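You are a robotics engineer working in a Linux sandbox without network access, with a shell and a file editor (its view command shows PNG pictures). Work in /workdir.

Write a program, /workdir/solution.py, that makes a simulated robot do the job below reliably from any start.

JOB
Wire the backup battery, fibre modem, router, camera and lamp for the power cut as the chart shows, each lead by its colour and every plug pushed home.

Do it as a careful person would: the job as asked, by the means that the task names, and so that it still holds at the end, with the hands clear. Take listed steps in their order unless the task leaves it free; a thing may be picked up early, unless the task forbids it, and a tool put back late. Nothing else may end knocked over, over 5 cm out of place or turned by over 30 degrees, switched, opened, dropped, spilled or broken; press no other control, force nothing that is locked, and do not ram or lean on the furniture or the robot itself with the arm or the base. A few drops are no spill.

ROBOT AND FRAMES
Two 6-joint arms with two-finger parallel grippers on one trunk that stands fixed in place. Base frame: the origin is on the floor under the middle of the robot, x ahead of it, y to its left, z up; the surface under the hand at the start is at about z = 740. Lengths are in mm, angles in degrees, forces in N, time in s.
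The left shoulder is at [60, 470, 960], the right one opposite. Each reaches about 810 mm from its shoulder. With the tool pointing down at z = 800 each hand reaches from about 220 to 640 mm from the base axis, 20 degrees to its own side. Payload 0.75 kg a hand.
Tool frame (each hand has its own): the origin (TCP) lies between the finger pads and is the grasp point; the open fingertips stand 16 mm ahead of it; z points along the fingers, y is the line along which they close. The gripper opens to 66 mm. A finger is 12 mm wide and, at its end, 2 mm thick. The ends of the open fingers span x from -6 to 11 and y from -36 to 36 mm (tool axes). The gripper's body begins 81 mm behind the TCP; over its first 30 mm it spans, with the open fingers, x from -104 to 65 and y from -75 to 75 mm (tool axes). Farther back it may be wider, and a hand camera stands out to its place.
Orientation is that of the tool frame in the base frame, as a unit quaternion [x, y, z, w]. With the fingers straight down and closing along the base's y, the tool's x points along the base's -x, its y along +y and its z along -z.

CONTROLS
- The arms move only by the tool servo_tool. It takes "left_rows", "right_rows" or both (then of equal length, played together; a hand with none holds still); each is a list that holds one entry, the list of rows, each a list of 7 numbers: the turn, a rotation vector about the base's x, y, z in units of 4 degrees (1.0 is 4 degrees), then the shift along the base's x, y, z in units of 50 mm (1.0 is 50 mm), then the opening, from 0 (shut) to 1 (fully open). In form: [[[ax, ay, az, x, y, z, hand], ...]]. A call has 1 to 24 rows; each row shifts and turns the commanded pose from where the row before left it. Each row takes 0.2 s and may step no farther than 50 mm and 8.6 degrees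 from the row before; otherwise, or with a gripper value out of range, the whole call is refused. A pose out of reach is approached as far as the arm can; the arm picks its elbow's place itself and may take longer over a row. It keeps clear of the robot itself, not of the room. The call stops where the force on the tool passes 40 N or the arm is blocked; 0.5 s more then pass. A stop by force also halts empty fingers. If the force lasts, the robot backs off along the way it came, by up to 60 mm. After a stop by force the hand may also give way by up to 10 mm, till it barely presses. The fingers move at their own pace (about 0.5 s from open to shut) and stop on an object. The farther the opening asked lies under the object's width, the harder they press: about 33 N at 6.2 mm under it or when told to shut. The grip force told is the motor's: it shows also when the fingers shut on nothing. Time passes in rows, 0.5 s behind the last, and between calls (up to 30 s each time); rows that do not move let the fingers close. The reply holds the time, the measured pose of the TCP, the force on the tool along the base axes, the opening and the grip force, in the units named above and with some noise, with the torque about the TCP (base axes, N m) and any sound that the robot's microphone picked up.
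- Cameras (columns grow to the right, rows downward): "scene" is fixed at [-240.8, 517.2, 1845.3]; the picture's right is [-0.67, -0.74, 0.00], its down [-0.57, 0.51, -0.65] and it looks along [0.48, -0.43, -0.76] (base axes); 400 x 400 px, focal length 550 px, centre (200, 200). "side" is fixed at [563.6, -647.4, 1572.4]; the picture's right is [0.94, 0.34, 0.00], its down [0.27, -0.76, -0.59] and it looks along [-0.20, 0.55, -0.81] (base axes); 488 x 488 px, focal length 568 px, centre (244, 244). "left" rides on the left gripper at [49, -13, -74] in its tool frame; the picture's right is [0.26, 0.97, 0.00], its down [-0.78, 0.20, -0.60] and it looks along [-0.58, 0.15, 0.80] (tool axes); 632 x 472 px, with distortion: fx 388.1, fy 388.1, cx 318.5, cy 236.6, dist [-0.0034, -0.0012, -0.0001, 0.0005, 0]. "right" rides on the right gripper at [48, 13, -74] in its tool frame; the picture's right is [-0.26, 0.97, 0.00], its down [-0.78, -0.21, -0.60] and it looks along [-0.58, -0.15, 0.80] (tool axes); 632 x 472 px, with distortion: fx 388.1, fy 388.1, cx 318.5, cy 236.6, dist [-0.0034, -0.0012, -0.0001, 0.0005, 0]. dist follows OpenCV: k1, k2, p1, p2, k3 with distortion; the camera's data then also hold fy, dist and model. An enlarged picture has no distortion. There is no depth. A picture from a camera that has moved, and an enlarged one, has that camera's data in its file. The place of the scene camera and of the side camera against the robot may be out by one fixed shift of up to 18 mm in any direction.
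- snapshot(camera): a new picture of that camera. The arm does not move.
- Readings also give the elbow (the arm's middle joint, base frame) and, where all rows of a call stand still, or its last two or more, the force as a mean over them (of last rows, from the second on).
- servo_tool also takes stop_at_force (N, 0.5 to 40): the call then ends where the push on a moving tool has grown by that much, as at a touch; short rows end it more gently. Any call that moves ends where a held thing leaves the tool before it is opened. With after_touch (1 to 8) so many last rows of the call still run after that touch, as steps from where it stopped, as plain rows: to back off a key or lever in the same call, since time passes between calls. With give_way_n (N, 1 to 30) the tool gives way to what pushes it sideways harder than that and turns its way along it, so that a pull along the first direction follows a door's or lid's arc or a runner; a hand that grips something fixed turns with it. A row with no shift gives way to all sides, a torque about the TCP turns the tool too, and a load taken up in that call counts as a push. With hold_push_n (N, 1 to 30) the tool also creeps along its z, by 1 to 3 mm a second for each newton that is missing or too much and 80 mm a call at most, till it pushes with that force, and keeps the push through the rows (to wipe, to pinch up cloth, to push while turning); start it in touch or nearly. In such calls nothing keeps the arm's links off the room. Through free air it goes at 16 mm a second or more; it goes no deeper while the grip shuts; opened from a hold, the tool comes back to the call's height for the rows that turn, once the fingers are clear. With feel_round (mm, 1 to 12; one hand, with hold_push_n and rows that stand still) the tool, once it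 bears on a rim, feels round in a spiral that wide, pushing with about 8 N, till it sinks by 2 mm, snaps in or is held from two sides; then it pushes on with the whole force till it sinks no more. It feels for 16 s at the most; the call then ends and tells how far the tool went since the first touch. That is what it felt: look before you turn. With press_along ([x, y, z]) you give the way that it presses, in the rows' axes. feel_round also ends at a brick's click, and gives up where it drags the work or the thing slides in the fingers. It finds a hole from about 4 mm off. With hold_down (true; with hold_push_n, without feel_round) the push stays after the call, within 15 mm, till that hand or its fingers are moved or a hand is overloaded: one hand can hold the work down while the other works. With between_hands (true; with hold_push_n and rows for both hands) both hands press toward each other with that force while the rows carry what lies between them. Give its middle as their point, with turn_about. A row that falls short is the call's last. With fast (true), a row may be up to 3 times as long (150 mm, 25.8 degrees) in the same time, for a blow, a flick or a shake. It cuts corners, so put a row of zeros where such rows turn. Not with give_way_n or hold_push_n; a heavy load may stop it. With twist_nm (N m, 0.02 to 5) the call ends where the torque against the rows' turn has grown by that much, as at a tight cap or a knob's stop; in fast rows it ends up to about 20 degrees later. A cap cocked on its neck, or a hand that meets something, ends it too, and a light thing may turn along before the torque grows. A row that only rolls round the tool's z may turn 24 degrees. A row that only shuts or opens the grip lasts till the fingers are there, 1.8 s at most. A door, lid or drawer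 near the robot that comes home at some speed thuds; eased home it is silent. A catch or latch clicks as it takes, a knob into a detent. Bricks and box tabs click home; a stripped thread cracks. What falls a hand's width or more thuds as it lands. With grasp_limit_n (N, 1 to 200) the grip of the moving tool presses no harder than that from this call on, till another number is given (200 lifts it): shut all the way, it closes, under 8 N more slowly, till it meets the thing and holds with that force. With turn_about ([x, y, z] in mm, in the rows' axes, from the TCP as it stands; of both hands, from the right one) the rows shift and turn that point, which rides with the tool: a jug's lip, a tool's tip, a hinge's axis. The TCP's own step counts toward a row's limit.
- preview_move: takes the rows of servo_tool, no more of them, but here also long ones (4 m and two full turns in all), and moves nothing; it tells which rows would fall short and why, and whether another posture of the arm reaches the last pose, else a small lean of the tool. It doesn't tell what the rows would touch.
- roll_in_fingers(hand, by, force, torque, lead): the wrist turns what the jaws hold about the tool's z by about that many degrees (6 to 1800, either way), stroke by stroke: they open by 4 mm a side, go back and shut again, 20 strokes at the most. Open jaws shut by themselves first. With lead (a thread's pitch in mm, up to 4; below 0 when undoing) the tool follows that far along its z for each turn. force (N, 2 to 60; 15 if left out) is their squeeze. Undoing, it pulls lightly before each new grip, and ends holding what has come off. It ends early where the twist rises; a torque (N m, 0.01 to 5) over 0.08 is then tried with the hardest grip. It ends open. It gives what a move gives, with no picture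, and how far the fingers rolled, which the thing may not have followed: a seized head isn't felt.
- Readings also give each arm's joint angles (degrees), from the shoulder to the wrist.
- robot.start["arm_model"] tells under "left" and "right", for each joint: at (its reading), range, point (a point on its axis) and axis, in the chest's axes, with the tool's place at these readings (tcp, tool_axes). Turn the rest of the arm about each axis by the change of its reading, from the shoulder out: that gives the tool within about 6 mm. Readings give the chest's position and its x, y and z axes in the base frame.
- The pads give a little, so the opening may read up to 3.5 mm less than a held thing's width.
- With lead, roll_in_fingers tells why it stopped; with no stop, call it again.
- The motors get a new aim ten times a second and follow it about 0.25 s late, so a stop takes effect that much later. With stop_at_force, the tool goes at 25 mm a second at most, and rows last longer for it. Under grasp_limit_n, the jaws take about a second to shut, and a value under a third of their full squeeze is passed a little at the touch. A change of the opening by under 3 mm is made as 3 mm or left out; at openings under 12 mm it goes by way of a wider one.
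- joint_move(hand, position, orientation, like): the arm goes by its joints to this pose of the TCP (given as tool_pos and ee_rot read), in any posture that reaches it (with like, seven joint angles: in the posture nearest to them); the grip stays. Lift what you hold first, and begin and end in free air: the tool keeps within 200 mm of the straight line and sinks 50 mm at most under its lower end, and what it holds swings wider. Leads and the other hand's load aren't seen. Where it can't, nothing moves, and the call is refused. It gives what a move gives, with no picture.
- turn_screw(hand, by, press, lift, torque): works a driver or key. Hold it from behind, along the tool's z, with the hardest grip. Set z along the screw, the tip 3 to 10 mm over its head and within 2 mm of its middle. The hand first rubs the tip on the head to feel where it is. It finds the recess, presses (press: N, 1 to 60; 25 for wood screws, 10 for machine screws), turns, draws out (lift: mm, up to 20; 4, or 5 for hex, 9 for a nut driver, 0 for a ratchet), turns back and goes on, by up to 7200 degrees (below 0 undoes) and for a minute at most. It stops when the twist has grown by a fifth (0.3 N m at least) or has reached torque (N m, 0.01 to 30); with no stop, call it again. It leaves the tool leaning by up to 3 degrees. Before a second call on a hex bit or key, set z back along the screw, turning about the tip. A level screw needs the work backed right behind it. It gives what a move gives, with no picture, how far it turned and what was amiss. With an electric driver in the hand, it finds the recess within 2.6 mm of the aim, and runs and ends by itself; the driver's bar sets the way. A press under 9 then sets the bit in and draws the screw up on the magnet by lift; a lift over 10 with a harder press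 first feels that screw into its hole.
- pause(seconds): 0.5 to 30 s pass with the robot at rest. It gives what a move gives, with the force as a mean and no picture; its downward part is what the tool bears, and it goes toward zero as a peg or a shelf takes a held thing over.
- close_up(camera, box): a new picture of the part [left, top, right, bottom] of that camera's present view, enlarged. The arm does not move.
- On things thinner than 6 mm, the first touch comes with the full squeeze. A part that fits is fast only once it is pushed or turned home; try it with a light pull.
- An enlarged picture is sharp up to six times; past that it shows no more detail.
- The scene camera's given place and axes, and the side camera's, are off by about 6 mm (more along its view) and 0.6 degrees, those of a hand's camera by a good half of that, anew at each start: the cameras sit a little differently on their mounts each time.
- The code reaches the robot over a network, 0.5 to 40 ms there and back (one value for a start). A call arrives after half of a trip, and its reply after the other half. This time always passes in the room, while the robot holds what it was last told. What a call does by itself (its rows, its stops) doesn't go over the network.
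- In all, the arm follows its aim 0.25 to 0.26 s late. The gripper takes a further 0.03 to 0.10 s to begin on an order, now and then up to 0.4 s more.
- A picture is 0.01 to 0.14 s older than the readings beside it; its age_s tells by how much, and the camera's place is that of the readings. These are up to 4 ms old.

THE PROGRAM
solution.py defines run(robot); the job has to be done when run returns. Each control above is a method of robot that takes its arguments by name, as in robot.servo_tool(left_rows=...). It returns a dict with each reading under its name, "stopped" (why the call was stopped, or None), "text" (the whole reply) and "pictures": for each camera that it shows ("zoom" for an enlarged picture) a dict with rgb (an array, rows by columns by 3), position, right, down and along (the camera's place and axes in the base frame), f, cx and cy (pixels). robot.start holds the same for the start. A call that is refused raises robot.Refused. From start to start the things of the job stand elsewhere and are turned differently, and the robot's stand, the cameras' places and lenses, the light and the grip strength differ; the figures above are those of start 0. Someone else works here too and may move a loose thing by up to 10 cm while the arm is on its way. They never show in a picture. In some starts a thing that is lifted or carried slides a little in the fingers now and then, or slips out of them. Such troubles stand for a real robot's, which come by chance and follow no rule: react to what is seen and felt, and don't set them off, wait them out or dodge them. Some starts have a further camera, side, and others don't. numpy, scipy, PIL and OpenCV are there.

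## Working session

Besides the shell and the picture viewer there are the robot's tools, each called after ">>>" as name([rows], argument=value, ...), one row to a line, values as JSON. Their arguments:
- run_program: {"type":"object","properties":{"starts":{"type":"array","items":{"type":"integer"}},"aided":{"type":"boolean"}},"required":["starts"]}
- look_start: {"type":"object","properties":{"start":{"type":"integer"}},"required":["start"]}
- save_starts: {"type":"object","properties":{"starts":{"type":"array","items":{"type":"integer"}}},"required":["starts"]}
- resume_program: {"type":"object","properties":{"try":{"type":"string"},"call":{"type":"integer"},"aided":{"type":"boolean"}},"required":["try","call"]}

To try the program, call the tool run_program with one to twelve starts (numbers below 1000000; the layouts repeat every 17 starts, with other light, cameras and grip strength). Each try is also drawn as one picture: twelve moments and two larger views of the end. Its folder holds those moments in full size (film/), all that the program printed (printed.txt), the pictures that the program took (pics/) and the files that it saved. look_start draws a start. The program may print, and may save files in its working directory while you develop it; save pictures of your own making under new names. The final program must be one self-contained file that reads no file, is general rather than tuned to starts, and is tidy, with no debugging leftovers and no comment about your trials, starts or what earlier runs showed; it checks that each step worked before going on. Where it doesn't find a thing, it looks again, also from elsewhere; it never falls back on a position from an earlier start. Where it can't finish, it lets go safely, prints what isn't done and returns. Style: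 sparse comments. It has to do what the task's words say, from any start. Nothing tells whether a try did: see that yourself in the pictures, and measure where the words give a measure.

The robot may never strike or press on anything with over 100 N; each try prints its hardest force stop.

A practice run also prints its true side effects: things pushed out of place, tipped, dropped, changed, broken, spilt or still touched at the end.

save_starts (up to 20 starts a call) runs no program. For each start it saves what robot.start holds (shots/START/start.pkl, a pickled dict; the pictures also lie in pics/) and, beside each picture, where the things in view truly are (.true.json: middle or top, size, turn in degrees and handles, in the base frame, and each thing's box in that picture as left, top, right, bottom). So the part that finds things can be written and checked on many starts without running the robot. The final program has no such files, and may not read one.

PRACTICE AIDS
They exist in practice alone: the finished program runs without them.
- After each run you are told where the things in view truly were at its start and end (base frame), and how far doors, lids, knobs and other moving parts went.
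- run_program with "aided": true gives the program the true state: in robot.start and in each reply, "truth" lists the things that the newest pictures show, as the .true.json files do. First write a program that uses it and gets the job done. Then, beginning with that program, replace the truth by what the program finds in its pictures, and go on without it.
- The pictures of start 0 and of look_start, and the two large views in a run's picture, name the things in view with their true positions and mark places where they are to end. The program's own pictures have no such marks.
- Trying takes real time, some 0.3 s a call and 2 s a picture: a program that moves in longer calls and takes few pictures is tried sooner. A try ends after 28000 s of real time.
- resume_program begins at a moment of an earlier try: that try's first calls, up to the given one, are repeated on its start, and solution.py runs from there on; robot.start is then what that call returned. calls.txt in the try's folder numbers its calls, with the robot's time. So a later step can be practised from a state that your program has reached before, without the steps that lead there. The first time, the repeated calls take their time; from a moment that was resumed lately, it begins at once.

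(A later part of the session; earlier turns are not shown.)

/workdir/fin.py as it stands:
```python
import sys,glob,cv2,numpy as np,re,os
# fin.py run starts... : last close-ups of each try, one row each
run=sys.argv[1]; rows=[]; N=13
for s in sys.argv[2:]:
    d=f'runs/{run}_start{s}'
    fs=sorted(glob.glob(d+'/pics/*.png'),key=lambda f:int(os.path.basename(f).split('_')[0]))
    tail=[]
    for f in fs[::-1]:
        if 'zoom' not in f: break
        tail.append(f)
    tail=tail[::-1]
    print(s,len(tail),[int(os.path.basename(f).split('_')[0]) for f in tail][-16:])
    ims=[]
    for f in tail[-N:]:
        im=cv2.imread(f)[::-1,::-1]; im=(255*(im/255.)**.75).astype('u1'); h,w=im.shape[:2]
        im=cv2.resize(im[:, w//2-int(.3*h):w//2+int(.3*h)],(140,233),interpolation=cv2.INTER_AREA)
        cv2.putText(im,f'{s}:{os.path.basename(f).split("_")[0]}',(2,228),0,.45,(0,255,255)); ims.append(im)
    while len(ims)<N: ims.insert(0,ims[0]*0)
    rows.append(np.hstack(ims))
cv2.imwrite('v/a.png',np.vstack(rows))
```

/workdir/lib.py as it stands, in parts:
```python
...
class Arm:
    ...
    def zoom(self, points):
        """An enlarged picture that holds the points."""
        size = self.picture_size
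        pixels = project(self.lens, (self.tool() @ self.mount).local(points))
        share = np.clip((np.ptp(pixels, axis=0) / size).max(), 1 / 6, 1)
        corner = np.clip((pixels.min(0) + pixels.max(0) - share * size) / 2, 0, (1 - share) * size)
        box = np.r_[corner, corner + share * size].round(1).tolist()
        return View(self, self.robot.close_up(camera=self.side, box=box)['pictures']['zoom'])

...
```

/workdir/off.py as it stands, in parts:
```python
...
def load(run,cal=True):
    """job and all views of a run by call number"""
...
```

```bash
cd /workdir && cat > seq.py <<'EOF'
import sys,glob,cv2,numpy as np,os
# seq.py cols start:lo-hi ... : close-ups of the final run by picture number
cols=int(sys.argv[1]); ims=[]
for a in sys.argv[2:]:
    s,r=a.split(':'); lo,hi=map(int,r.split('-'))
    fs=sorted(glob.glob(f'runs/075_start{s}/pics/*zoom.png'),key=lambda f:int(os.path.basename(f).split('_')[0]))
    for f in fs:
        n=int(os.path.basename(f).split('_')[0])
        if lo<=n<=hi:
            im=cv2.imread(f)[::-1,::-1]; im=(255*(im/255.)**.75).astype('u1')
            im=cv2.resize(im,(220,165),interpolation=cv2.INTER_AREA); cv2.putText(im,f'{s}:{n}',(2,160),0,.45,(0,255,255)); ims.append(im)
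    while len(ims)%cols: ims.append(ims[0]*0)
cv2.imwrite('v/a.png',np.vstack([np.hstack(ims[i:i+cols]) for i in range(0,len(ims),cols)]))
EOF
mv seq.py sq.py; python3 sq.py 8 128:300-400 130:800-950 136:920-1010 131:1060-1210 134:1100-1190; head -3 runs/075_start131/calls.txt
```

```text
1 4.4 s servo_tool
2 7.5 s servo_tool
3 7.5 s snapshot
```

View /workdir/v/a.png

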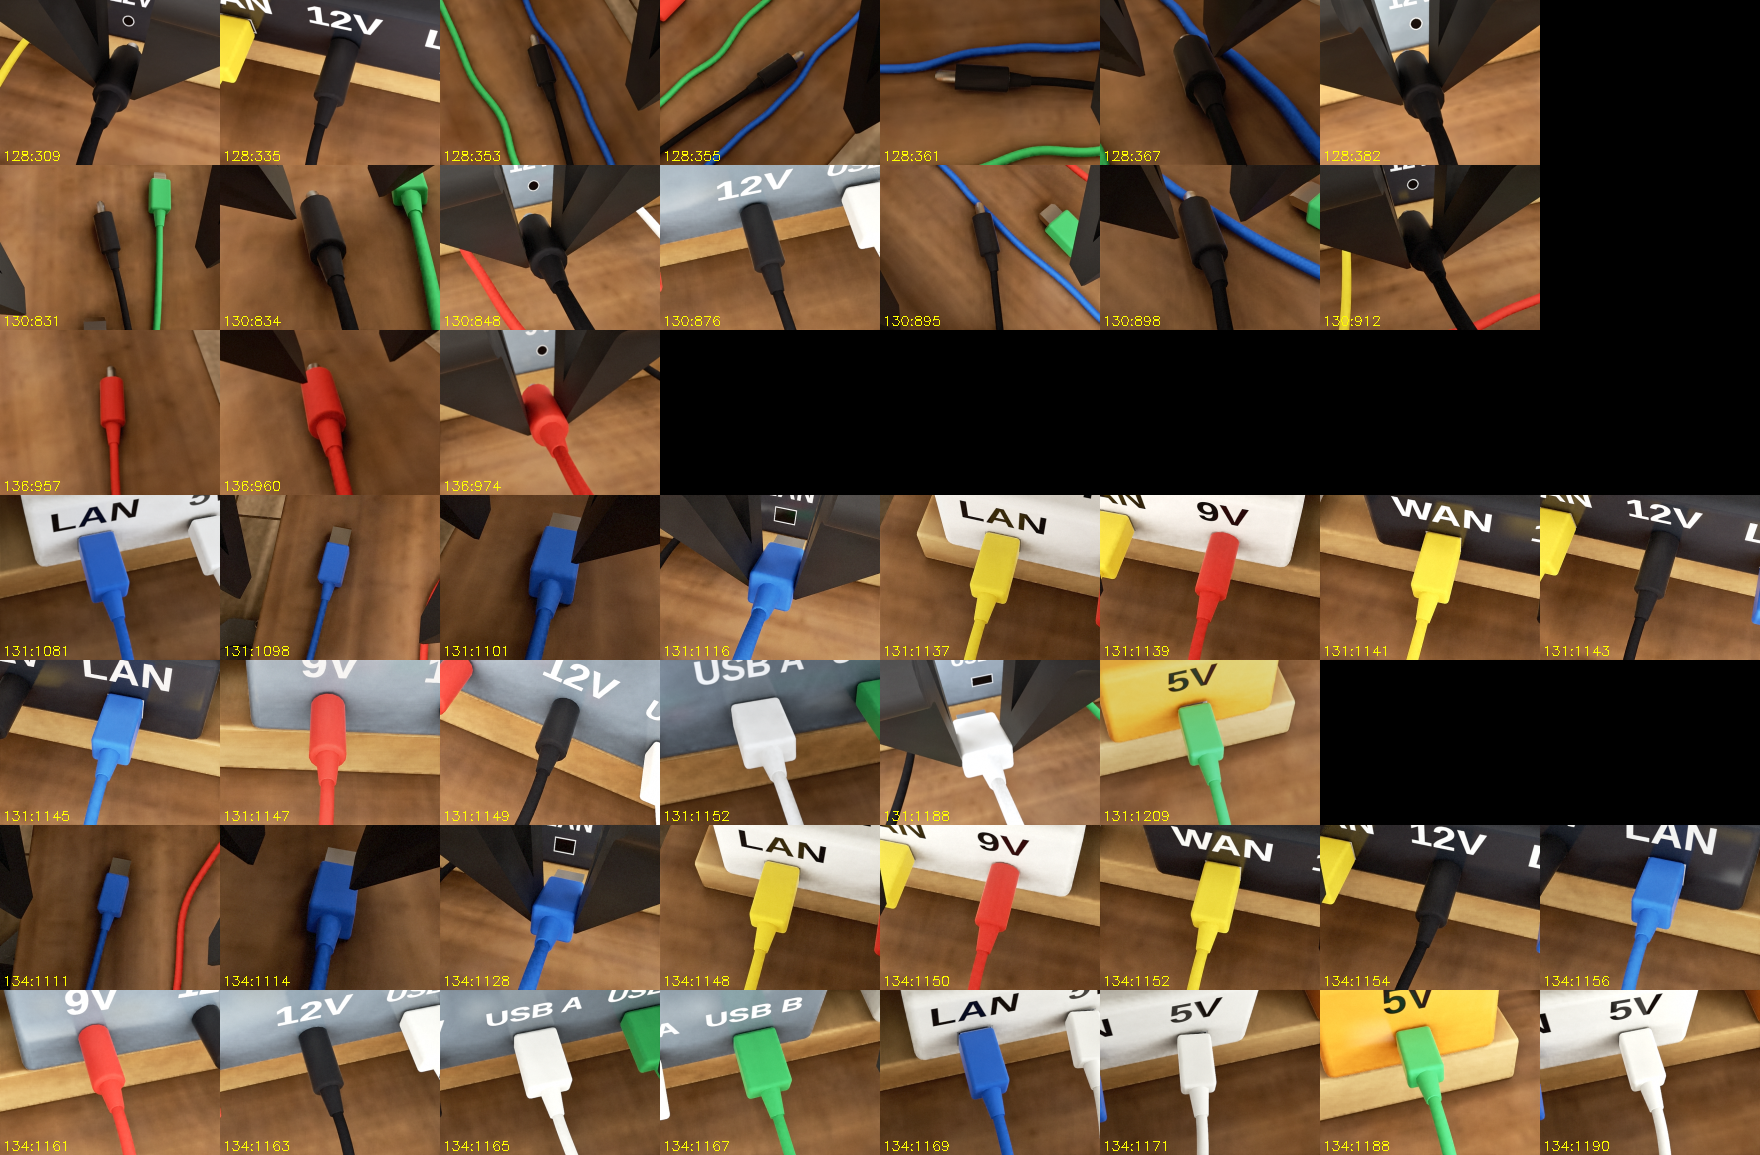

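>>> run_program(starts=[138,139,140,141,142])

```text
start 138: the program ran to its end; ended at 2240 s after 1406 calls; force stops 1, the hardest at 40 N; side effects: none; picture: runs/076_start138/film.png
truly, at the start (base frame, mm): yellow lead middle [436.0, 79.0, 744.0]; yellow plug middle [415.0, 263.0, 746.0], turned 7.0 degrees; yellow plug middle [449.0, -106.0, 748.0], turned -177.0 degrees; white lead middle [459.0, -144.0, 743.0]; white plug middle [457.0, 58.0, 745.0], turned -3.0 degrees; white plug middle [466.0, -344.0, 744.0], turned -177.0 degrees; black lead middle [377.0, 99.0, 743.0]; black plug middle [381.0, 303.0, 746.0], turned -1.0 degrees; black plug middle [375.0, -104.0, 746.0], turned -177.0 degrees; green lead middle [402.0, -127.0, 743.0]; green plug middle [377.0, 98.0, 749.0], turned 7.0 degrees; green plug middle [421.0, -351.0, 744.0], turned -176.0 degrees; red lead middle [324.0, 19.0, 743.0]; red plug middle [286.0, 265.0, 746.0], turned 8.0 degrees; red plug middle [385.0, -220.0, 746.0], turned -154.0 degrees; blue lead middle [369.0, -71.0, 743.0]
truly, at the end (base frame, mm): yellow lead middle [385.0, 229.0, 761.0]; yellow plug middle [479.0, 161.0, 780.0], turned -90.0 degrees; yellow plug middle [478.0, 298.0, 780.0], turned -90.0 degrees; white lead middle [380.0, -197.0, 759.0]; white plug middle [477.0, -108.0, 780.0], turned -91.0 degrees; white plug middle [476.0, -283.0, 779.0], turned -90.0 degrees; black lead middle [386.0, 4.0, 761.0]; black plug middle [478.0, 115.0, 780.0], turned -90.0 degrees; black plug middle [477.0, -62.0, 781.0], turned -88.0 degrees; green lead middle [375.0, -254.0, 759.0]; green plug middle [477.0, -154.0, 780.0], turned -90.0 degrees; green plug middle [477.0,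 -378.0, 779.0], turned -90.0 degrees; red lead middle [364.0, 113.0, 759.0]; red plug middle [477.0, 252.0, 780.0], turned -91.0 degrees; red plug middle [478.0, -16.0, 780.0], turned -90.0 degrees; blue lead middle [366.0, -92.0, 756.0]
the right arm was held up: stopped in row 8 (right hand): the held thing left the tool; the commanded pose is now the measured one
the left arm was held up: stopped in row 7 (left hand): the held thing left the tool; the commanded pose is now the measured one
there is no room to take the black plug
there is no room to take the black plug
there is no room to take the black plug
the right arm was held up: stopped in row 7 (right hand): the force on the tool passed its limit at 40 N (the readings are from after the stop); the commanded pose is now the measured one

start 139: the program ran to its end; ended at 1742 s after 1157 calls; force stops 1, the hardest at 40 N; side effects: none; picture: runs/076_start139/film.png
truly, at the start (base frame, mm): yellow lead middle [515.0, 51.0, 743.0]; yellow plug middle [509.0, 236.0, 746.0], turned 2.0 degrees; yellow plug middle [518.0, -134.0, 746.0], turned 179.0 degrees; white lead middle [427.0, -144.0, 743.0]; white plug middle [443.0, 58.0, 745.0], turned -5.0 degrees; white plug middle [409.0, -343.0, 744.0], turned 175.0 degrees; black lead middle [493.0, -72.0, 743.0]; black plug middle [503.0, 131.0, 746.0], turned -5.0 degrees; black plug middle [467.0, -273.0, 746.0], turned 168.0 degrees; green lead middle [438.0, -229.0, 743.0]; green plug middle [466.0, -5.0, 745.0], turned -5.0 degrees; green plug middle [389.0, -448.0, 744.0], turned 164.0 degrees; red lead middle [406.0, -10.0, 743.0]; red plug middle [417.0, 238.0, 746.0], turned -3.0 degrees; red plug middle [394.0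, -259.0, 746.0], turned 177.0 degrees; blue lead middle [296.0, -68.0, 743.0]
truly, at the end (base frame, mm): yellow lead middle [435.0, 178.0, 761.0]; yellow plug middle [529.0, 111.0, 780.0], turned -89.0 degrees; yellow plug middle [528.0, 248.0, 780.0], turned -90.0 degrees; white lead middle [429.0, -251.0, 764.0]; white plug middle [527.0, -158.0, 781.0], turned -89.0 degrees; white plug middle [527.0, -333.0, 780.0], turned -90.0 degrees; black lead middle [435.0, 5.0, 771.0]; black plug middle [527.0, -112.0, 780.0], turned -91.0 degrees; black plug middle [527.0, 65.0, 780.0], turned -90.0 degrees; green lead middle [423.0, -309.0, 759.0]; green plug middle [527.0, -204.0, 780.0], turned -90.0 degrees; green plug middle [527.0, -428.0, 780.0], turned -91.0 degrees; red lead middle [414.0, 63.0, 759.0]; red plug middle [527.0, -66.0, 780.0], turned -90.0 degrees; red plug middle [528.0, 202.0, 780.0], turned -90.0 degrees; blue lead middle [409.0, -136.0, 760.0]
the right arm was held up: stopped in row 5 (right hand): the force on the tool passed its limit at 40 N (the readings are from after the stop); the commanded pose is now the measured one
the fingers did not shut on the sides of the red plug

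start 140: the program ran to its end; ended at 1635 s after 1090 calls; force stops 2, the hardest at 40 N; side effects: none; picture: runs/076_start140/film.png
truly, at the start (base frame, mm): yellow lead middle [402.0, 75.0, 746.0]; yellow plug middle [450.0, 247.0, 746.0], turned -2.0 degrees; yellow plug middle [289.0, -65.0, 748.0], turned 130.0 degrees; white lead middle [431.0, -110.0, 744.0]; white plug middle [458.0, 88.0, 748.0], turned 0.0 degrees; white plug middle [387.0, -304.0, 744.0], turned 172.0 degrees; black lead middle [451.0, -43.0, 745.0]; black plug middle [457.0, 157.0, 746.0], turned 4.0 degrees; black plug middle [413.0, -242.0, 746.0], turned 170.0 degrees; green lead middle [376.0, -143.0, 743.0]; green plug middle [390.0, 83.0, 745.0], turned -4.0 degrees; green plug middle [360.0, -367.0, 744.0], turned 176.0 degrees; red lead middle [304.0, 10.0, 743.0]; red plug middle [317.0, 258.0, 746.0], turned -3.0 degrees; red plug middle [288.0, -239.0, 746.0], turned 177.0 degrees; blue lead middle [315.0, -82.0, 743.0]
truly, at the end (base frame, mm): yellow lead middle [385.0, 227.0, 762.0]; yellow plug middle [479.0, 161.0, 780.0], turned -90.0 degrees; yellow plug middle [479.0, 298.0, 780.0], turned -89.0 degrees; white lead middle [379.0, -194.0, 762.0]; white plug middle [477.0, -108.0, 780.0], turned 90.0 degrees; white plug middle [476.0, -283.0, 779.0], turned 89.0 degrees; black lead middle [378.0, 24.0, 760.0]; black plug middle [476.0, -62.0, 780.0], turned -90.0 degrees; black plug middle [478.0, 115.0, 780.0], turned -90.0 degrees; green lead middle [373.0, -266.0, 759.0]; green plug middle [477.0, -154.0, 780.0], turned -90.0 degrees; green plug middle [477.0, -378.0, 780.0], turned -90.0 degrees; red lead middle [364.0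, 115.0, 759.0]; red plug middle [477.0, -16.0, 779.0], turned -90.0 degrees; red plug middle [478.0, 252.0, 780.0], turned -90.0 degrees; blue lead middle [359.0, -84.0, 758.0]
the yellow plug has slipped

start 141: the program ran to its end; ended at 2148 s after 1391 calls; force stops 0; side effects: none; picture: runs/076_start141/film.png
truly, at the start (base frame, mm): yellow lead middle [484.0, 171.0, 743.0]; yellow plug middle [472.0, 354.0, 746.0], turned 7.0 degrees; yellow plug middle [472.0, -13.0, 746.0], turned 176.0 degrees; white lead middle [500.0, -178.0, 743.0]; white plug middle [520.0, 23.0, 745.0], turned -9.0 degrees; black lead middle [463.0, 121.0, 744.0]; black plug middle [433.0, 321.0, 746.0], turned 2.0 degrees; black plug middle [471.0, -79.0, 746.0], turned 170.0 degrees; green lead middle [431.0, -64.0, 743.0]; green plug middle [381.0, 157.0, 745.0], turned 12.0 degrees; green plug middle [471.0, -284.0, 744.0], turned -170.0 degrees; red lead middle [353.0, 31.0, 744.0]; red plug middle [356.0, 278.0, 746.0], turned -3.0 degrees; red plug middle [302.0, -207.0, 746.0], turned 151.0 degrees; blue lead middle [326.0, -53.0, 743.0]; blue plug middle [296.0, 214.0, 746.0], turned 7.0 degrees
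truly, at the end (base frame, mm): yellow lead middle [436.0, 322.0, 763.0]; yellow plug middle [529.0, 261.0, 780.0], turned -89.0 degrees; yellow plug middle [529.0, 398.0, 780.0], turned -89.0 degrees; white lead middle [430.0, -96.0, 760.0]; white plug middle [527.0, -8.0, 780.0], turned -91.0 degrees; black lead middle [428.0, 126.0, 761.0]; black plug middle [526.0, 38.0, 780.0], turned -90.0 degrees; black plug middle [527.0, 215.0, 780.0], turned -90.0 degrees; green lead middle [422.0, -165.0, 759.0]; green plug middle [527.0, -54.0, 780.0], turned -90.0 degrees; green plug middle [527.0, -278.0, 780.0], turned -91.0 degrees; red lead middle [414.0, 216.0, 758.0]; red plug middle [527.0, 84.0, 779.0], turned -90.0 degrees; red plug middle [526.0, 352.0, 781.0], turned -89.0 degrees; blue lead middle [409.0, 14.0, 759.0]; blue plug middle [529.0, 169.0, 781.0], turned -90.0 degrees
the fingers did not shut on the sides of the white plug
the fingers did not shut on the sides of the white plug
no loose plug can be taken
no loose plug can be taken
no loose plug can be taken
no loose plug can be taken

start 142: the program ran to its end; ended at 1731 s after 1126 calls; force stops 0; side effects: none; picture: runs/076_start142/film.png
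truly, at the start (base frame, mm): yellow lead middle [367.0, -42.0, 744.0]; yellow plug middle [309.0, 133.0, 746.0], turned 10.0 degrees; yellow plug middle [430.0, -215.0, 746.0], turned -165.0 degrees; white lead middle [453.0, -283.0, 743.0]; white plug middle [452.0, -81.0, 745.0], turned 0.0 degrees; white plug middle [451.0, -482.0, 744.0], turned 180.0 degrees; black lead middle [389.0, -87.0, 744.0]; black plug middle [378.0, 115.0, 746.0], turned 10.0 degrees; black plug middle [403.0, -288.0, 746.0], turned -165.0 degrees; green lead middle [360.0, -223.0, 744.0]; green plug middle [466.0, -28.0, 745.0], turned -42.0 degrees; green plug middle [308.0, -439.0, 744.0], turned 171.0 degrees; red lead middle [280.0, 32.0, 743.0]; red plug middle [320.0, 277.0, 746.0], turned -10.0 degrees; red plug middle [238.0, -213.0, 746.0], turned 170.0 degrees; blue lead middle [322.0, -24.0, 743.0]
truly, at the end (base frame, mm): yellow lead middle [385.0, 179.0, 761.0]; yellow plug middle [479.0, 111.0, 780.0], turned -90.0 degrees; yellow plug middle [479.0, 248.0, 780.0], turned -90.0 degrees; white lead middle [379.0, -246.0, 759.0]; white plug middle [476.0, -158.0, 780.0], turned -91.0 degrees; white plug middle [476.0, -333.0, 779.0], turned -90.0 degrees; black lead middle [379.0, -28.0, 762.0]; black plug middle [478.0, -112.0, 780.0], turned 90.0 degrees; black plug middle [476.0, 65.0, 780.0], turned 91.0 degrees; green lead middle [372.0, -315.0, 758.0]; green plug middle [477.0, -204.0, 780.0], turned -90.0 degrees; green plug middle [477.0, -428.0, 779.0], turned -91.0 degrees; red lead middle [364.0, 69.0, 759.0]; red plug middle [477.0, 202.0, 780.0], turned -90.0 degrees; red plug middle [478.0, -66.0, 780.0], turned -90.0 degrees; blue lead middle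 [359.0, -132.0, 758.0]
the right arm was held up: out of reach
the right wrist would have to swing round
```

```bash
cd /workdir && python3 fin.py 076 138 139 140 141 142; cp v/a.png v/fin3.png; for s in 138 139 140 141 142; do echo == $s; grep joint_move runs/076_start$s/calls.txt; grep -c "not done" runs/076_start$s/printed.txt; done; cat dbg.py; cat exp/full.py
```

```text
138 27 [1425, 1427, 1429, 1431, 1449, 1451, 1453, 1455, 1457, 1459, 1461, 1465, 1467, 1469, 1471, 1473]
139 26 [1173, 1175, 1177, 1179, 1196, 1198, 1200, 1202, 1204, 1206, 1208, 1212, 1214, 1216, 1218, 1220]
140 15 [1087, 1090, 1104, 1129, 1131, 1133, 1135, 1137, 1140, 1142, 1144, 1146, 1148, 1150, 1152]
141 15 [1393, 1396, 1412, 1433, 1435, 1437, 1439, 1441, 1443, 1445, 1447, 1451, 1454, 1456, 1458]
142 15 [1120, 1123, 1138, 1165, 1167, 1169, 1171, 1173, 1175, 1177, 1180, 1182, 1184, 1186, 1188]
== 138
489 769.5 s joint_move
691 1076.0 s joint_move
989 1624.8 s joint_move
0
== 139
616 963.7 s joint_move
0
== 140
514 794.2 s joint_move
0
== 141
0
== 142
379 643.3 s joint_move
0
import pickle, time, os, sys
np.set_printoptions(precision=2, suppress=True, linewidth=190)
LOG = []
CALL_CAP = 2400


def note(arm, reply):
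    extra = [l for l in reply['text'].split('\n') if not l.startswith(('left_', 'right_', 'chest', 'clock', 'stops so far')) and 'joints allow' not in l]
    if extra or reply['stopped']:
        print('  NOTE', getattr(arm.robot, 'calls', 0), reply['clock'], reply['stopped'], extra)
    LOG.append(('move', getattr(arm.robot, 'calls', 0), arm.side, arm.command.copy(), arm.q.copy(), arm.sag.copy(), arm.force.copy(), arm.width))


class Recorder:
    def __init__(self, robot):
        self.inner, self.start, self.calls, self.record, self.truth = robot, robot.start, 0, [], robot.start.get('truth')
        self.Refused = robot.Refused

    def __getattr__(self, name):
        if name.startswith('__') or name == 'inner':
        def call(**kw):
            self.calls += 1
            if self.calls > CALL_CAP: raise KeyboardInterrupt('call cap')
            reply = getattr(self.inner, name)(**kw)
            light = dict(reply)
            if 'pictures' in light:
                light['pictures'] = {k: dict({a: b for a, b in v.items() if a != 'rgb'}, png=cv2.imencode('.png', np.ascontiguousarray(v['rgb']), [cv2.IMWRITE_PNG_COMPRESSION, 1])[1]) for k, v in reply['pictures'].items()}
            if reply.get('truth'):
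                self.truth = reply['truth']
            self.record.append((self.calls, name, kw, light))
            return reply
        return call

    def save(self):
        pickle.dump(dict(start=self.start, record=self.record, log=LOG), open('log.pkl', 'wb'))
        ims = [im for f in FITS for im in f]
        for k in range(0, len(ims), 16):
            page = (ims[k:k + 16] + [np.zeros_like(ims[0])] * 16)[:16]
            cv2.imwrite(f'fits{k // 16}.jpg', np.vstack([np.hstack(page[i:i + 4]) for i in range(0, 16, 4)]))


FITS = []


def show_fit(views, plug, change, edges):
    print(f'   fit {views[-1].call} v{len(views)} {plug.colour} {plug.kind} {plug.score:.2f}', change, round(plug.roll))
    ims = []
    for v, e in zip(views, edges):
        P = plug.pose @ Pose(np.zeros(3), heading(0, 0, plug.roll)); pts, n, scale = outline(v, P, plug.kind); u = v.pixels(P(pts)); c = v.pixels(plug.pose([-13, 0, 0]))
        k = 7 / scale; M = np.array([[-k, 0, 160 + k * c[0]], [0, -k, 140 + k * c[1]]])
        im = cv2.warpAffine((255 * (v.rgb / 255.) ** .7).astype('u1')[..., ::-1].copy(), M, (320, 280), flags=cv2.INTER_LINEAR)
        for p in u @ M[:, :2].T + M[:, 2]: cv2.circle(im, tuple((p * 8).astype(int)), 5, (255, 0, 255), -1, cv2.LINE_AA, 3)
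        for p in e[2] @ M[:, :2].T + M[:, 2]: cv2.circle(im, tuple((p * 8).astype(int)), 5, (255, 255, 0), -1, cv2.LINE_AA, 3)
        cv2.putText(im, f'{v.call} {plug.kind} {plug.score:.2f}', (3, 14), 0, .5, (255, 255, 255)); ims.append(im)
    FITS.append(ims)


def checkpoint(job, **more):
    robot = job.robot
    views, job.board.sightings, fit = job.board.sightings, [], job.board.__dict__.pop('fit', None)
    job.__dict__.pop('views', None)
    state = dict(job={k: v for k, v in job.__dict__.items() if k not in ('robot', 'arms', 'board', 'planner')}, state=job.board.state, more=more, filled=job.board.filled,
                 planner=dict(labels=job.planner.labels, setbacks=job.planner.setbacks, steps=dict(job.planner.steps), strikes=dict(job.planner.strikes), on_top=job.planner.on_top, undone=dict(job.planner.undone)),
                 arms=[{k: v for k, v in a.__dict__.items() if k != 'robot'} for a in job.arms])
    job.board.sightings = views
    pickle.dump(flatten(state, job), open(f'ck{robot.calls}.pkl', 'wb')); print('CHECKPOINT', robot.calls)


def flatten(x, job):
    if isinstance(x, Pose): return ('@Pose', x.p, x.R)
    if isinstance(x, Arm): return ('@Arm', job.arms.index(x))
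    if hasattr(x, '_fields'): return ('@' + type(x).__name__, *[flatten(v, job) for v in x])
    if isinstance(x, dict): return ('@dict', [(flatten(k, job), flatten(v, job)) for k, v in x.items()])
    if isinstance(x, set): return ('@set', [flatten(v, job) for v in x])
    if isinstance(x, (list, tuple)): return type(x)(flatten(v, job) for v in x)
    return x


def unflatten(x, job):
    if isinstance(x, tuple) and x and isinstance(x[0], str) and x[0].startswith('@'):
        if x[0] == '@Arm': return job.arms[x[1]]
        if x[0] == '@dict': return {unflatten(k, job): unflatten(v, job) for k, v in x[1]}
        if x[0] == '@set': return {unflatten(v, job) for v in x[1]}
        return globals()[x[0][1:]](*[unflatten(v, job) for v in x[1:]])
    if isinstance(x, str): return x.removesuffix(' on edge')
    if isinstance(x, (list, tuple)): return type(x)(unflatten(v, job) for v in x)
    return x


def restore(robot, run, call):
    start = robot.start
    robot.start = pickle.load(open(f'/workdir/runs/{run}/log.pkl', 'rb'))['start']
    job = Job(robot); robot.calls = call
    state = unflatten(pickle.load(open(f'/workdir/runs/{run}/ck{call}.pkl', 'rb')), job)
    job.__dict__.update(state['job']); job.board.set_state(state['state'])
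    for a, d in zip(job.arms, state['arms']): a.__dict__.update(d)
    job.board.filled = state.get('filled', job.board.filled)
    if 'planner' in state:
        job.planner.__dict__.update(state['planner']); job.planner.steps, job.planner.strikes, job.planner.undone = Counter(job.planner.steps), Counter(job.planner.strikes), Counter(job.planner.undone)
    else:
        job.planner.labels = job.__dict__.pop('labels')[12:, :910]
    return job, state['more']


PAL = np.array([(0, 255, 255), (0, 0, 255), (0, 0, 0), (255, 80, 0), (255, 255, 255), (0, 200, 0), (90, 90, 90), (40, 70, 110), (60, 100, 150)], 'u1')


def show_map(job):
    im = PAL[job.planner.labels][::-1, ::-1].copy(); cv2.putText(im, str(job.robot.calls), (3, 280), 0, .6, (255, 255, 255))
    cv2.imwrite(f'map{job.robot.calls:04d}.png', im)
plain_run = run


def run(robot):
    import traceback
    robot = Recorder(robot); t = time.time()
    sys.stdout = open('dbg.txt', 'w', buffering=1)
    try:
        plain_run(robot)
    except (Exception, KeyboardInterrupt):
        print(traceback.format_exc())
    finally:
        print('time', time.time() - t, robot.calls); robot.save(); sys.stdout.flush()


plain_calibrate = Job.calibrate


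def calibrate_and_chart(job, arm):
    plain_calibrate(job, arm)
    if arm.side == 'left':
        job.travel(arm, Pose([300, 130, 930], hand_axes(-10, 25)))
        cv2.imwrite('chart.png', arm.zoom(job.board.pose([[150, -150, 130], [150, 150, 330], [150, 150, 130], [150, -150, 330]])).rgb[..., ::-1])


Job.calibrate = calibrate_and_chart
```

View /workdir/v/fin3.png

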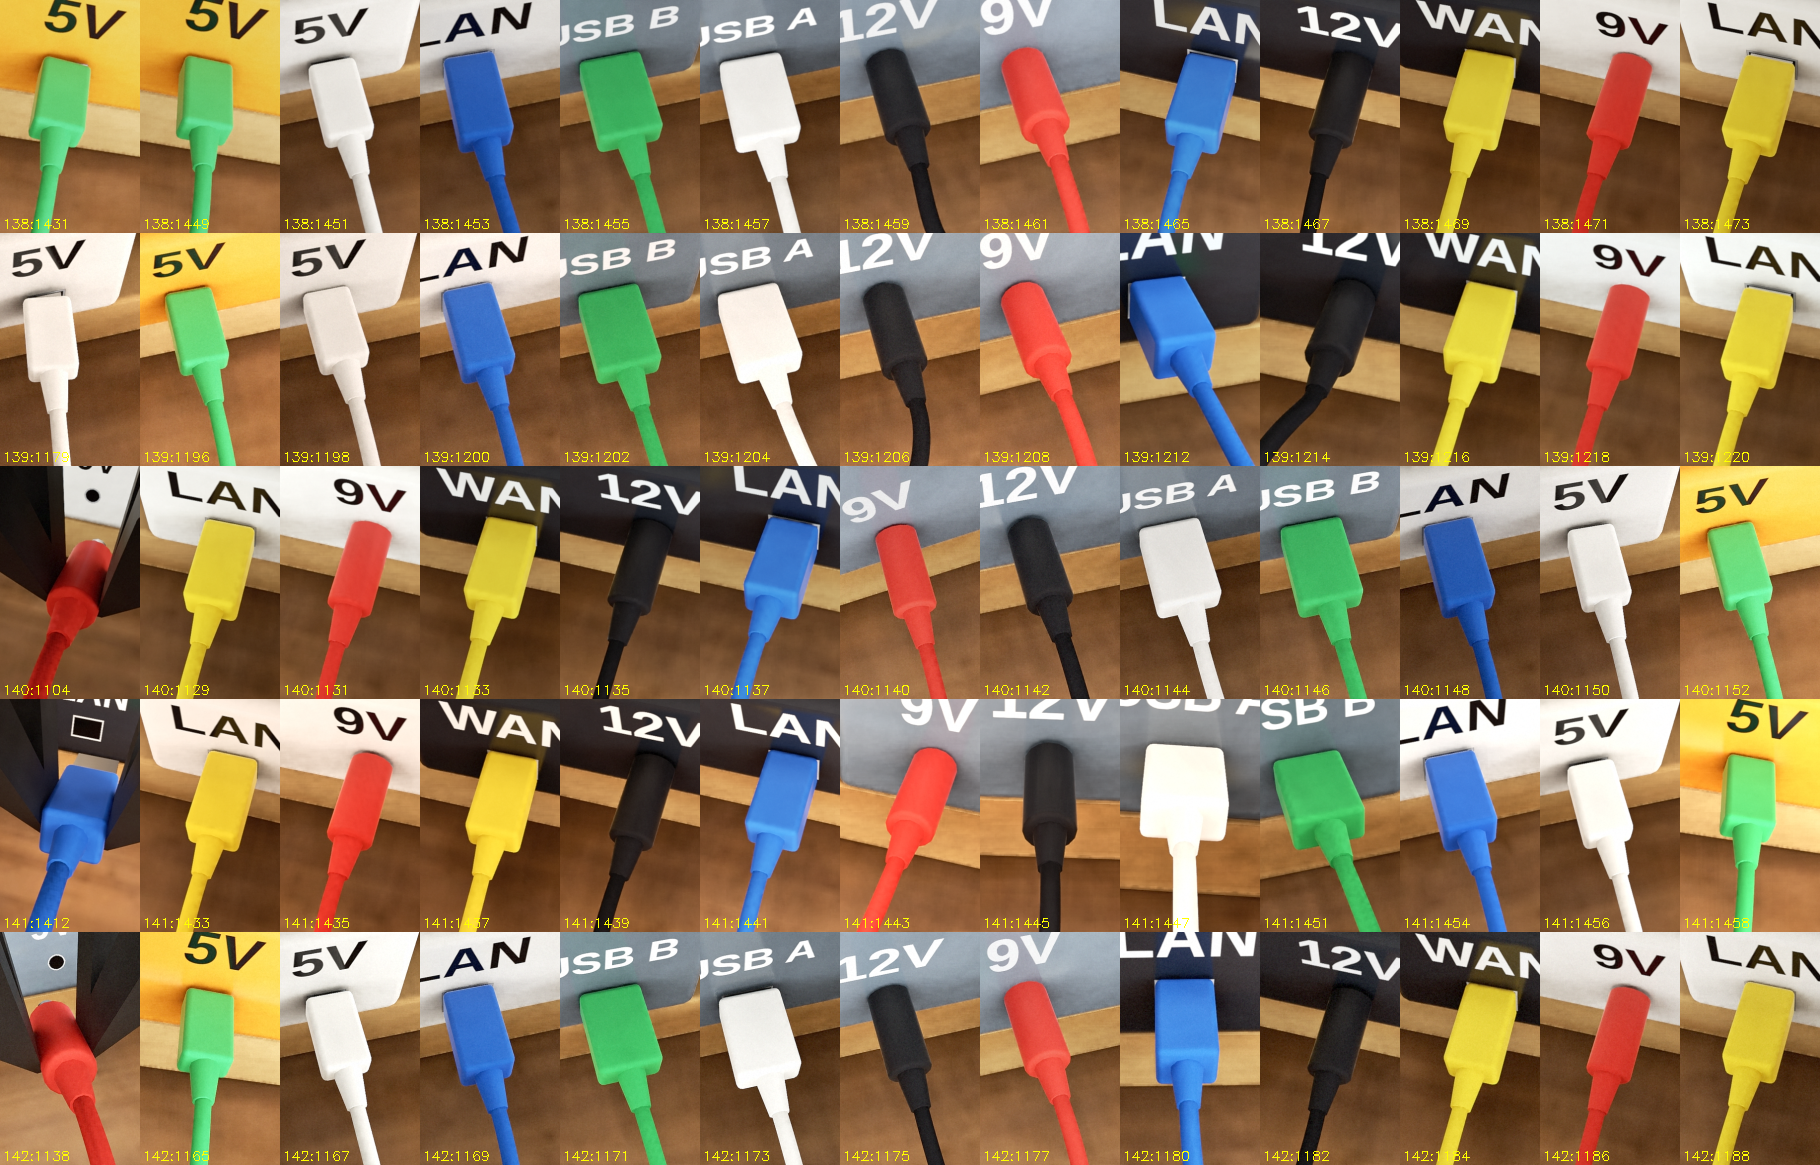

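```bash
cd /workdir && cat > sq2.py <<'EOF'
import sys,glob,cv2,numpy as np,os,json
# sq2.py run cols start:lo-hi ... : all pictures of a final run by call number
run=sys.argv[1]; cols=int(sys.argv[2]); ims=[]
for a in sys.argv[3:]:
    s,r=a.split(':'); lo,hi=map(int,r.split('-')); d=f'runs/{run}_start{s}'
    calls=[l.split() for l in open(d+'/calls.txt')]
    pc=[int(c[0]) for c in calls if c[3] in ('snapshot','close_up')]
    fs=sorted(glob.glob(d+'/pics/*.png'),key=lambda f:int(os.path.basename(f).split('_')[0]))
    fs=fs[len(fs)-len(pc):]
    for n,f in zip(pc,fs):
        if lo<=n<=hi:
            j=json.load(open(f[:-4]+'.json')); print(s,n,os.path.basename(f),j['position'],j['along'])
            im=cv2.imread(f)[::-1,::-1]; im=(255*(im/255.)**.75).astype('u1')
            im=cv2.resize(im,(360,270),interpolation=cv2.INTER_AREA); cv2.putText(im,f'{s}:{n} {os.path.basename(f)}',(2,262),0,.5,(0,255,255)); ims.append(im)
    while len(ims)%cols: ims.append(ims[0]*0)
cv2.imwrite('v/a.png',np.vstack([np.hstack(ims[i:i+cols]) for i in range(0,len(ims),cols)]))
EOF
python3 sq2.py 076 5 138:930-1000 139:560-630; sed -n '960,995p' runs/076_start138/calls.txt | tr '\n' ';'; echo; sed -n '585,620p' runs/076_start139/calls.txt | tr '\n' ';'
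```

```text
138 933 994_zoom.png [432.2, 208.9, 899.1] [-0.3315, -0.0614, -0.9414]
138 939 1000_left.png [320.0, 16.9, 997.7] [0.2225, 0.1714, -0.9597]
138 941 1002_left.png [317.6, 150.8, 1001.2] [0.2119, 0.1634, -0.9635]
138 943 1004_left.png [314.1, 284.9, 999.8] [0.2358, 0.1596, -0.9586]
138 946 1007_right.png [284.8, -414.4, 973.7] [0.3857, -0.2702, -0.8822]
138 948 1009_right.png [313.7, -308.0, 989.1] [0.2928, -0.1717, -0.9407]
138 950 1011_right.png [310.4, -171.5, 991.9] [0.2995, -0.1639, -0.9399]
138 952 1013_right.png [311.2, -35.0, 989.4] [0.302, -0.1649, -0.9389]
138 954 1015_zoom.png [376.2, -163.0, 933.0] [-0.111, -0.2868, -0.9516]
138 956 1017_zoom.png [309.2, -167.7, 929.1] [0.2354, -0.2618, -0.936]
138 961 1023_zoom.png [403.9, -216.6, 934.9] [-0.2704, 0.0219, -0.9625]
138 966 1028_zoom.png [376.5, -159.5, 933.5] [-0.1272, -0.279, -0.9518]
138 969 1031_zoom.png [363.6, -115.1, 824.8] [-0.1091, -0.9146, -0.3896]
138 990 1052_right.png [295.0, -2.5, 982.6] [0.2794, -0.2032, -0.9384]
138 992 1054_right.png [292.1, -143.3, 987.1] [0.293, -0.1734, -0.9403]
138 994 1056_right.png [294.7, -274.9, 993.3] [0.3009, -0.165, -0.9393]
138 996 1058_right.png [293.3, -415.1, 991.0] [0.2918, -0.1697, -0.9413]
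138 999 1061_left.png [296.4, 312.8, 999.9] [0.2238, 0.1535, -0.9624]
139 570 622_zoom.png [455.3, -395.8, 944.7] [0.3591, -0.2695, -0.8935]
139 572 624_right.png [351.5, 13.3, 991.9] [0.2158, -0.0161, -0.9763]
139 574 626_right.png [351.8, -54.1, 993.2] [0.1964, -0.249, -0.9484]
139 576 628_right.png [348.4, -188.1, 999.7] [0.2054, -0.2323, -0.9507]
139 578 630_right.png [347.2, -322.1, 998.9] [0.1998, -0.2228, -0.9542]
139 580 632_right.png [347.1, -455.5, 999.1] [0.199, -0.2101, -0.9572]
139 583 635_left.png [344.5, 272.3, 996.7] [0.2257, 0.1142, -0.9674]
139 585 637_left.png [349.3, 136.9, 1000.3] [0.2137, 0.108, -0.9709]
139 589 641_zoom.png [399.8, -57.4, 866.1] [0.2505, 0.6508, -0.7168]
139 592 644_zoom.png [394.7, -45.9, 812.5] [0.3873, 0.8346, -0.3918]
139 617 670_right.png [353.2, 18.8, 987.8] [0.2212, -0.0283, -0.9748]
139 619 672_right.png [352.9, -53.2, 986.2] [0.1907, -0.2597, -0.9467]
139 621 674_right.png [348.7, -187.2, 1000.3] [0.207, -0.2362, -0.9494]
139 623 676_right.png [347.9, -322.8, 997.8] [0.2059, -0.2256, -0.9522]
139 625 678_right.png [349.2, -455.9, 996.9] [0.1979, -0.2154, -0.9563]
139 628 681_left.png [345.2, 270.5, 995.4] [0.2179, 0.1098, -0.9698]
139 630 683_left.png [350.9, 137.7, 1000.4] [0.2167, 0.1099, -0.9701]
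960 1572.5 s servo_tool;961 1572.5 s close_up;962 1578.2 s servo_tool;963 1583.5 s servo_tool;964 1588.8 s servo_tool;965 1591.3 s servo_tool;966 1591.3 s close_up;967 1593.2 s servo_tool;968 1597.6 s servo_tool;969 1597.6 s close_up;970 1598.8 s servo_tool;971 1599.7 s servo_tool;972 1600.6 s servo_tool;973 1601.5 s servo_tool;974 1602.5 s servo_tool;975 1603.4 s servo_tool;976 1604.3 s servo_tool;977 1605.6 s servo_tool;978 1607.5 s servo_tool;979 1609.3 s servo_tool;980 1612.6 s servo_tool;981 1613.7 s servo_tool;982 1614.7 s servo_tool;983 1615.6 s servo_tool;984 1616.5 s servo_tool;985 1617.4 s servo_tool;986 1618.7 s servo_tool;987 1620.0 s servo_tool;988 1624.1 s servo_tool;989 1624.8 s joint_move;990 1624.8 s snapshot;991 1627.5 s servo_tool;992 1627.5 s snapshot;993 1630.0 s servo_tool;994 1630.0 s snapshot;995 1632.2 s servo_tool;
585 913.2 s snapshot;586 918.2 s servo_tool;587 923.6 s servo_tool;588 924.5 s servo_tool;589 924.5 s close_up;590 927.1 s servo_tool;591 929.3 s servo_tool;592 929.3 s close_up;593 930.5 s servo_tool;594 931.5 s servo_tool;595 932.4 s servo_tool;596 933.3 s servo_tool;597 934.2 s servo_tool;598 935.2 s servo_tool;599 936.1 s servo_tool;600 937.0 s servo_tool;601 938.0 s servo_tool;602 939.3 s servo_tool;603 941.2 s servo_tool;604 943.5 s servo_tool;605 944.9 s servo_tool;606 946.9 s servo_tool;607 948.3 s servo_tool;608 949.2 s servo_tool;609 950.1 s servo_tool;610 951.0 s servo_tool;611 952.0 s servo_tool;612 953.3 s servo_tool;613 954.6 s servo_tool;614 960.1 s servo_tool;615 963.0 s servo_tool;616 963.7 s joint_move;617 963.8 s snapshot;618 965.8 s servo_tool;619 965.9 s snapshot;620 968.3 s servo_tool;
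```

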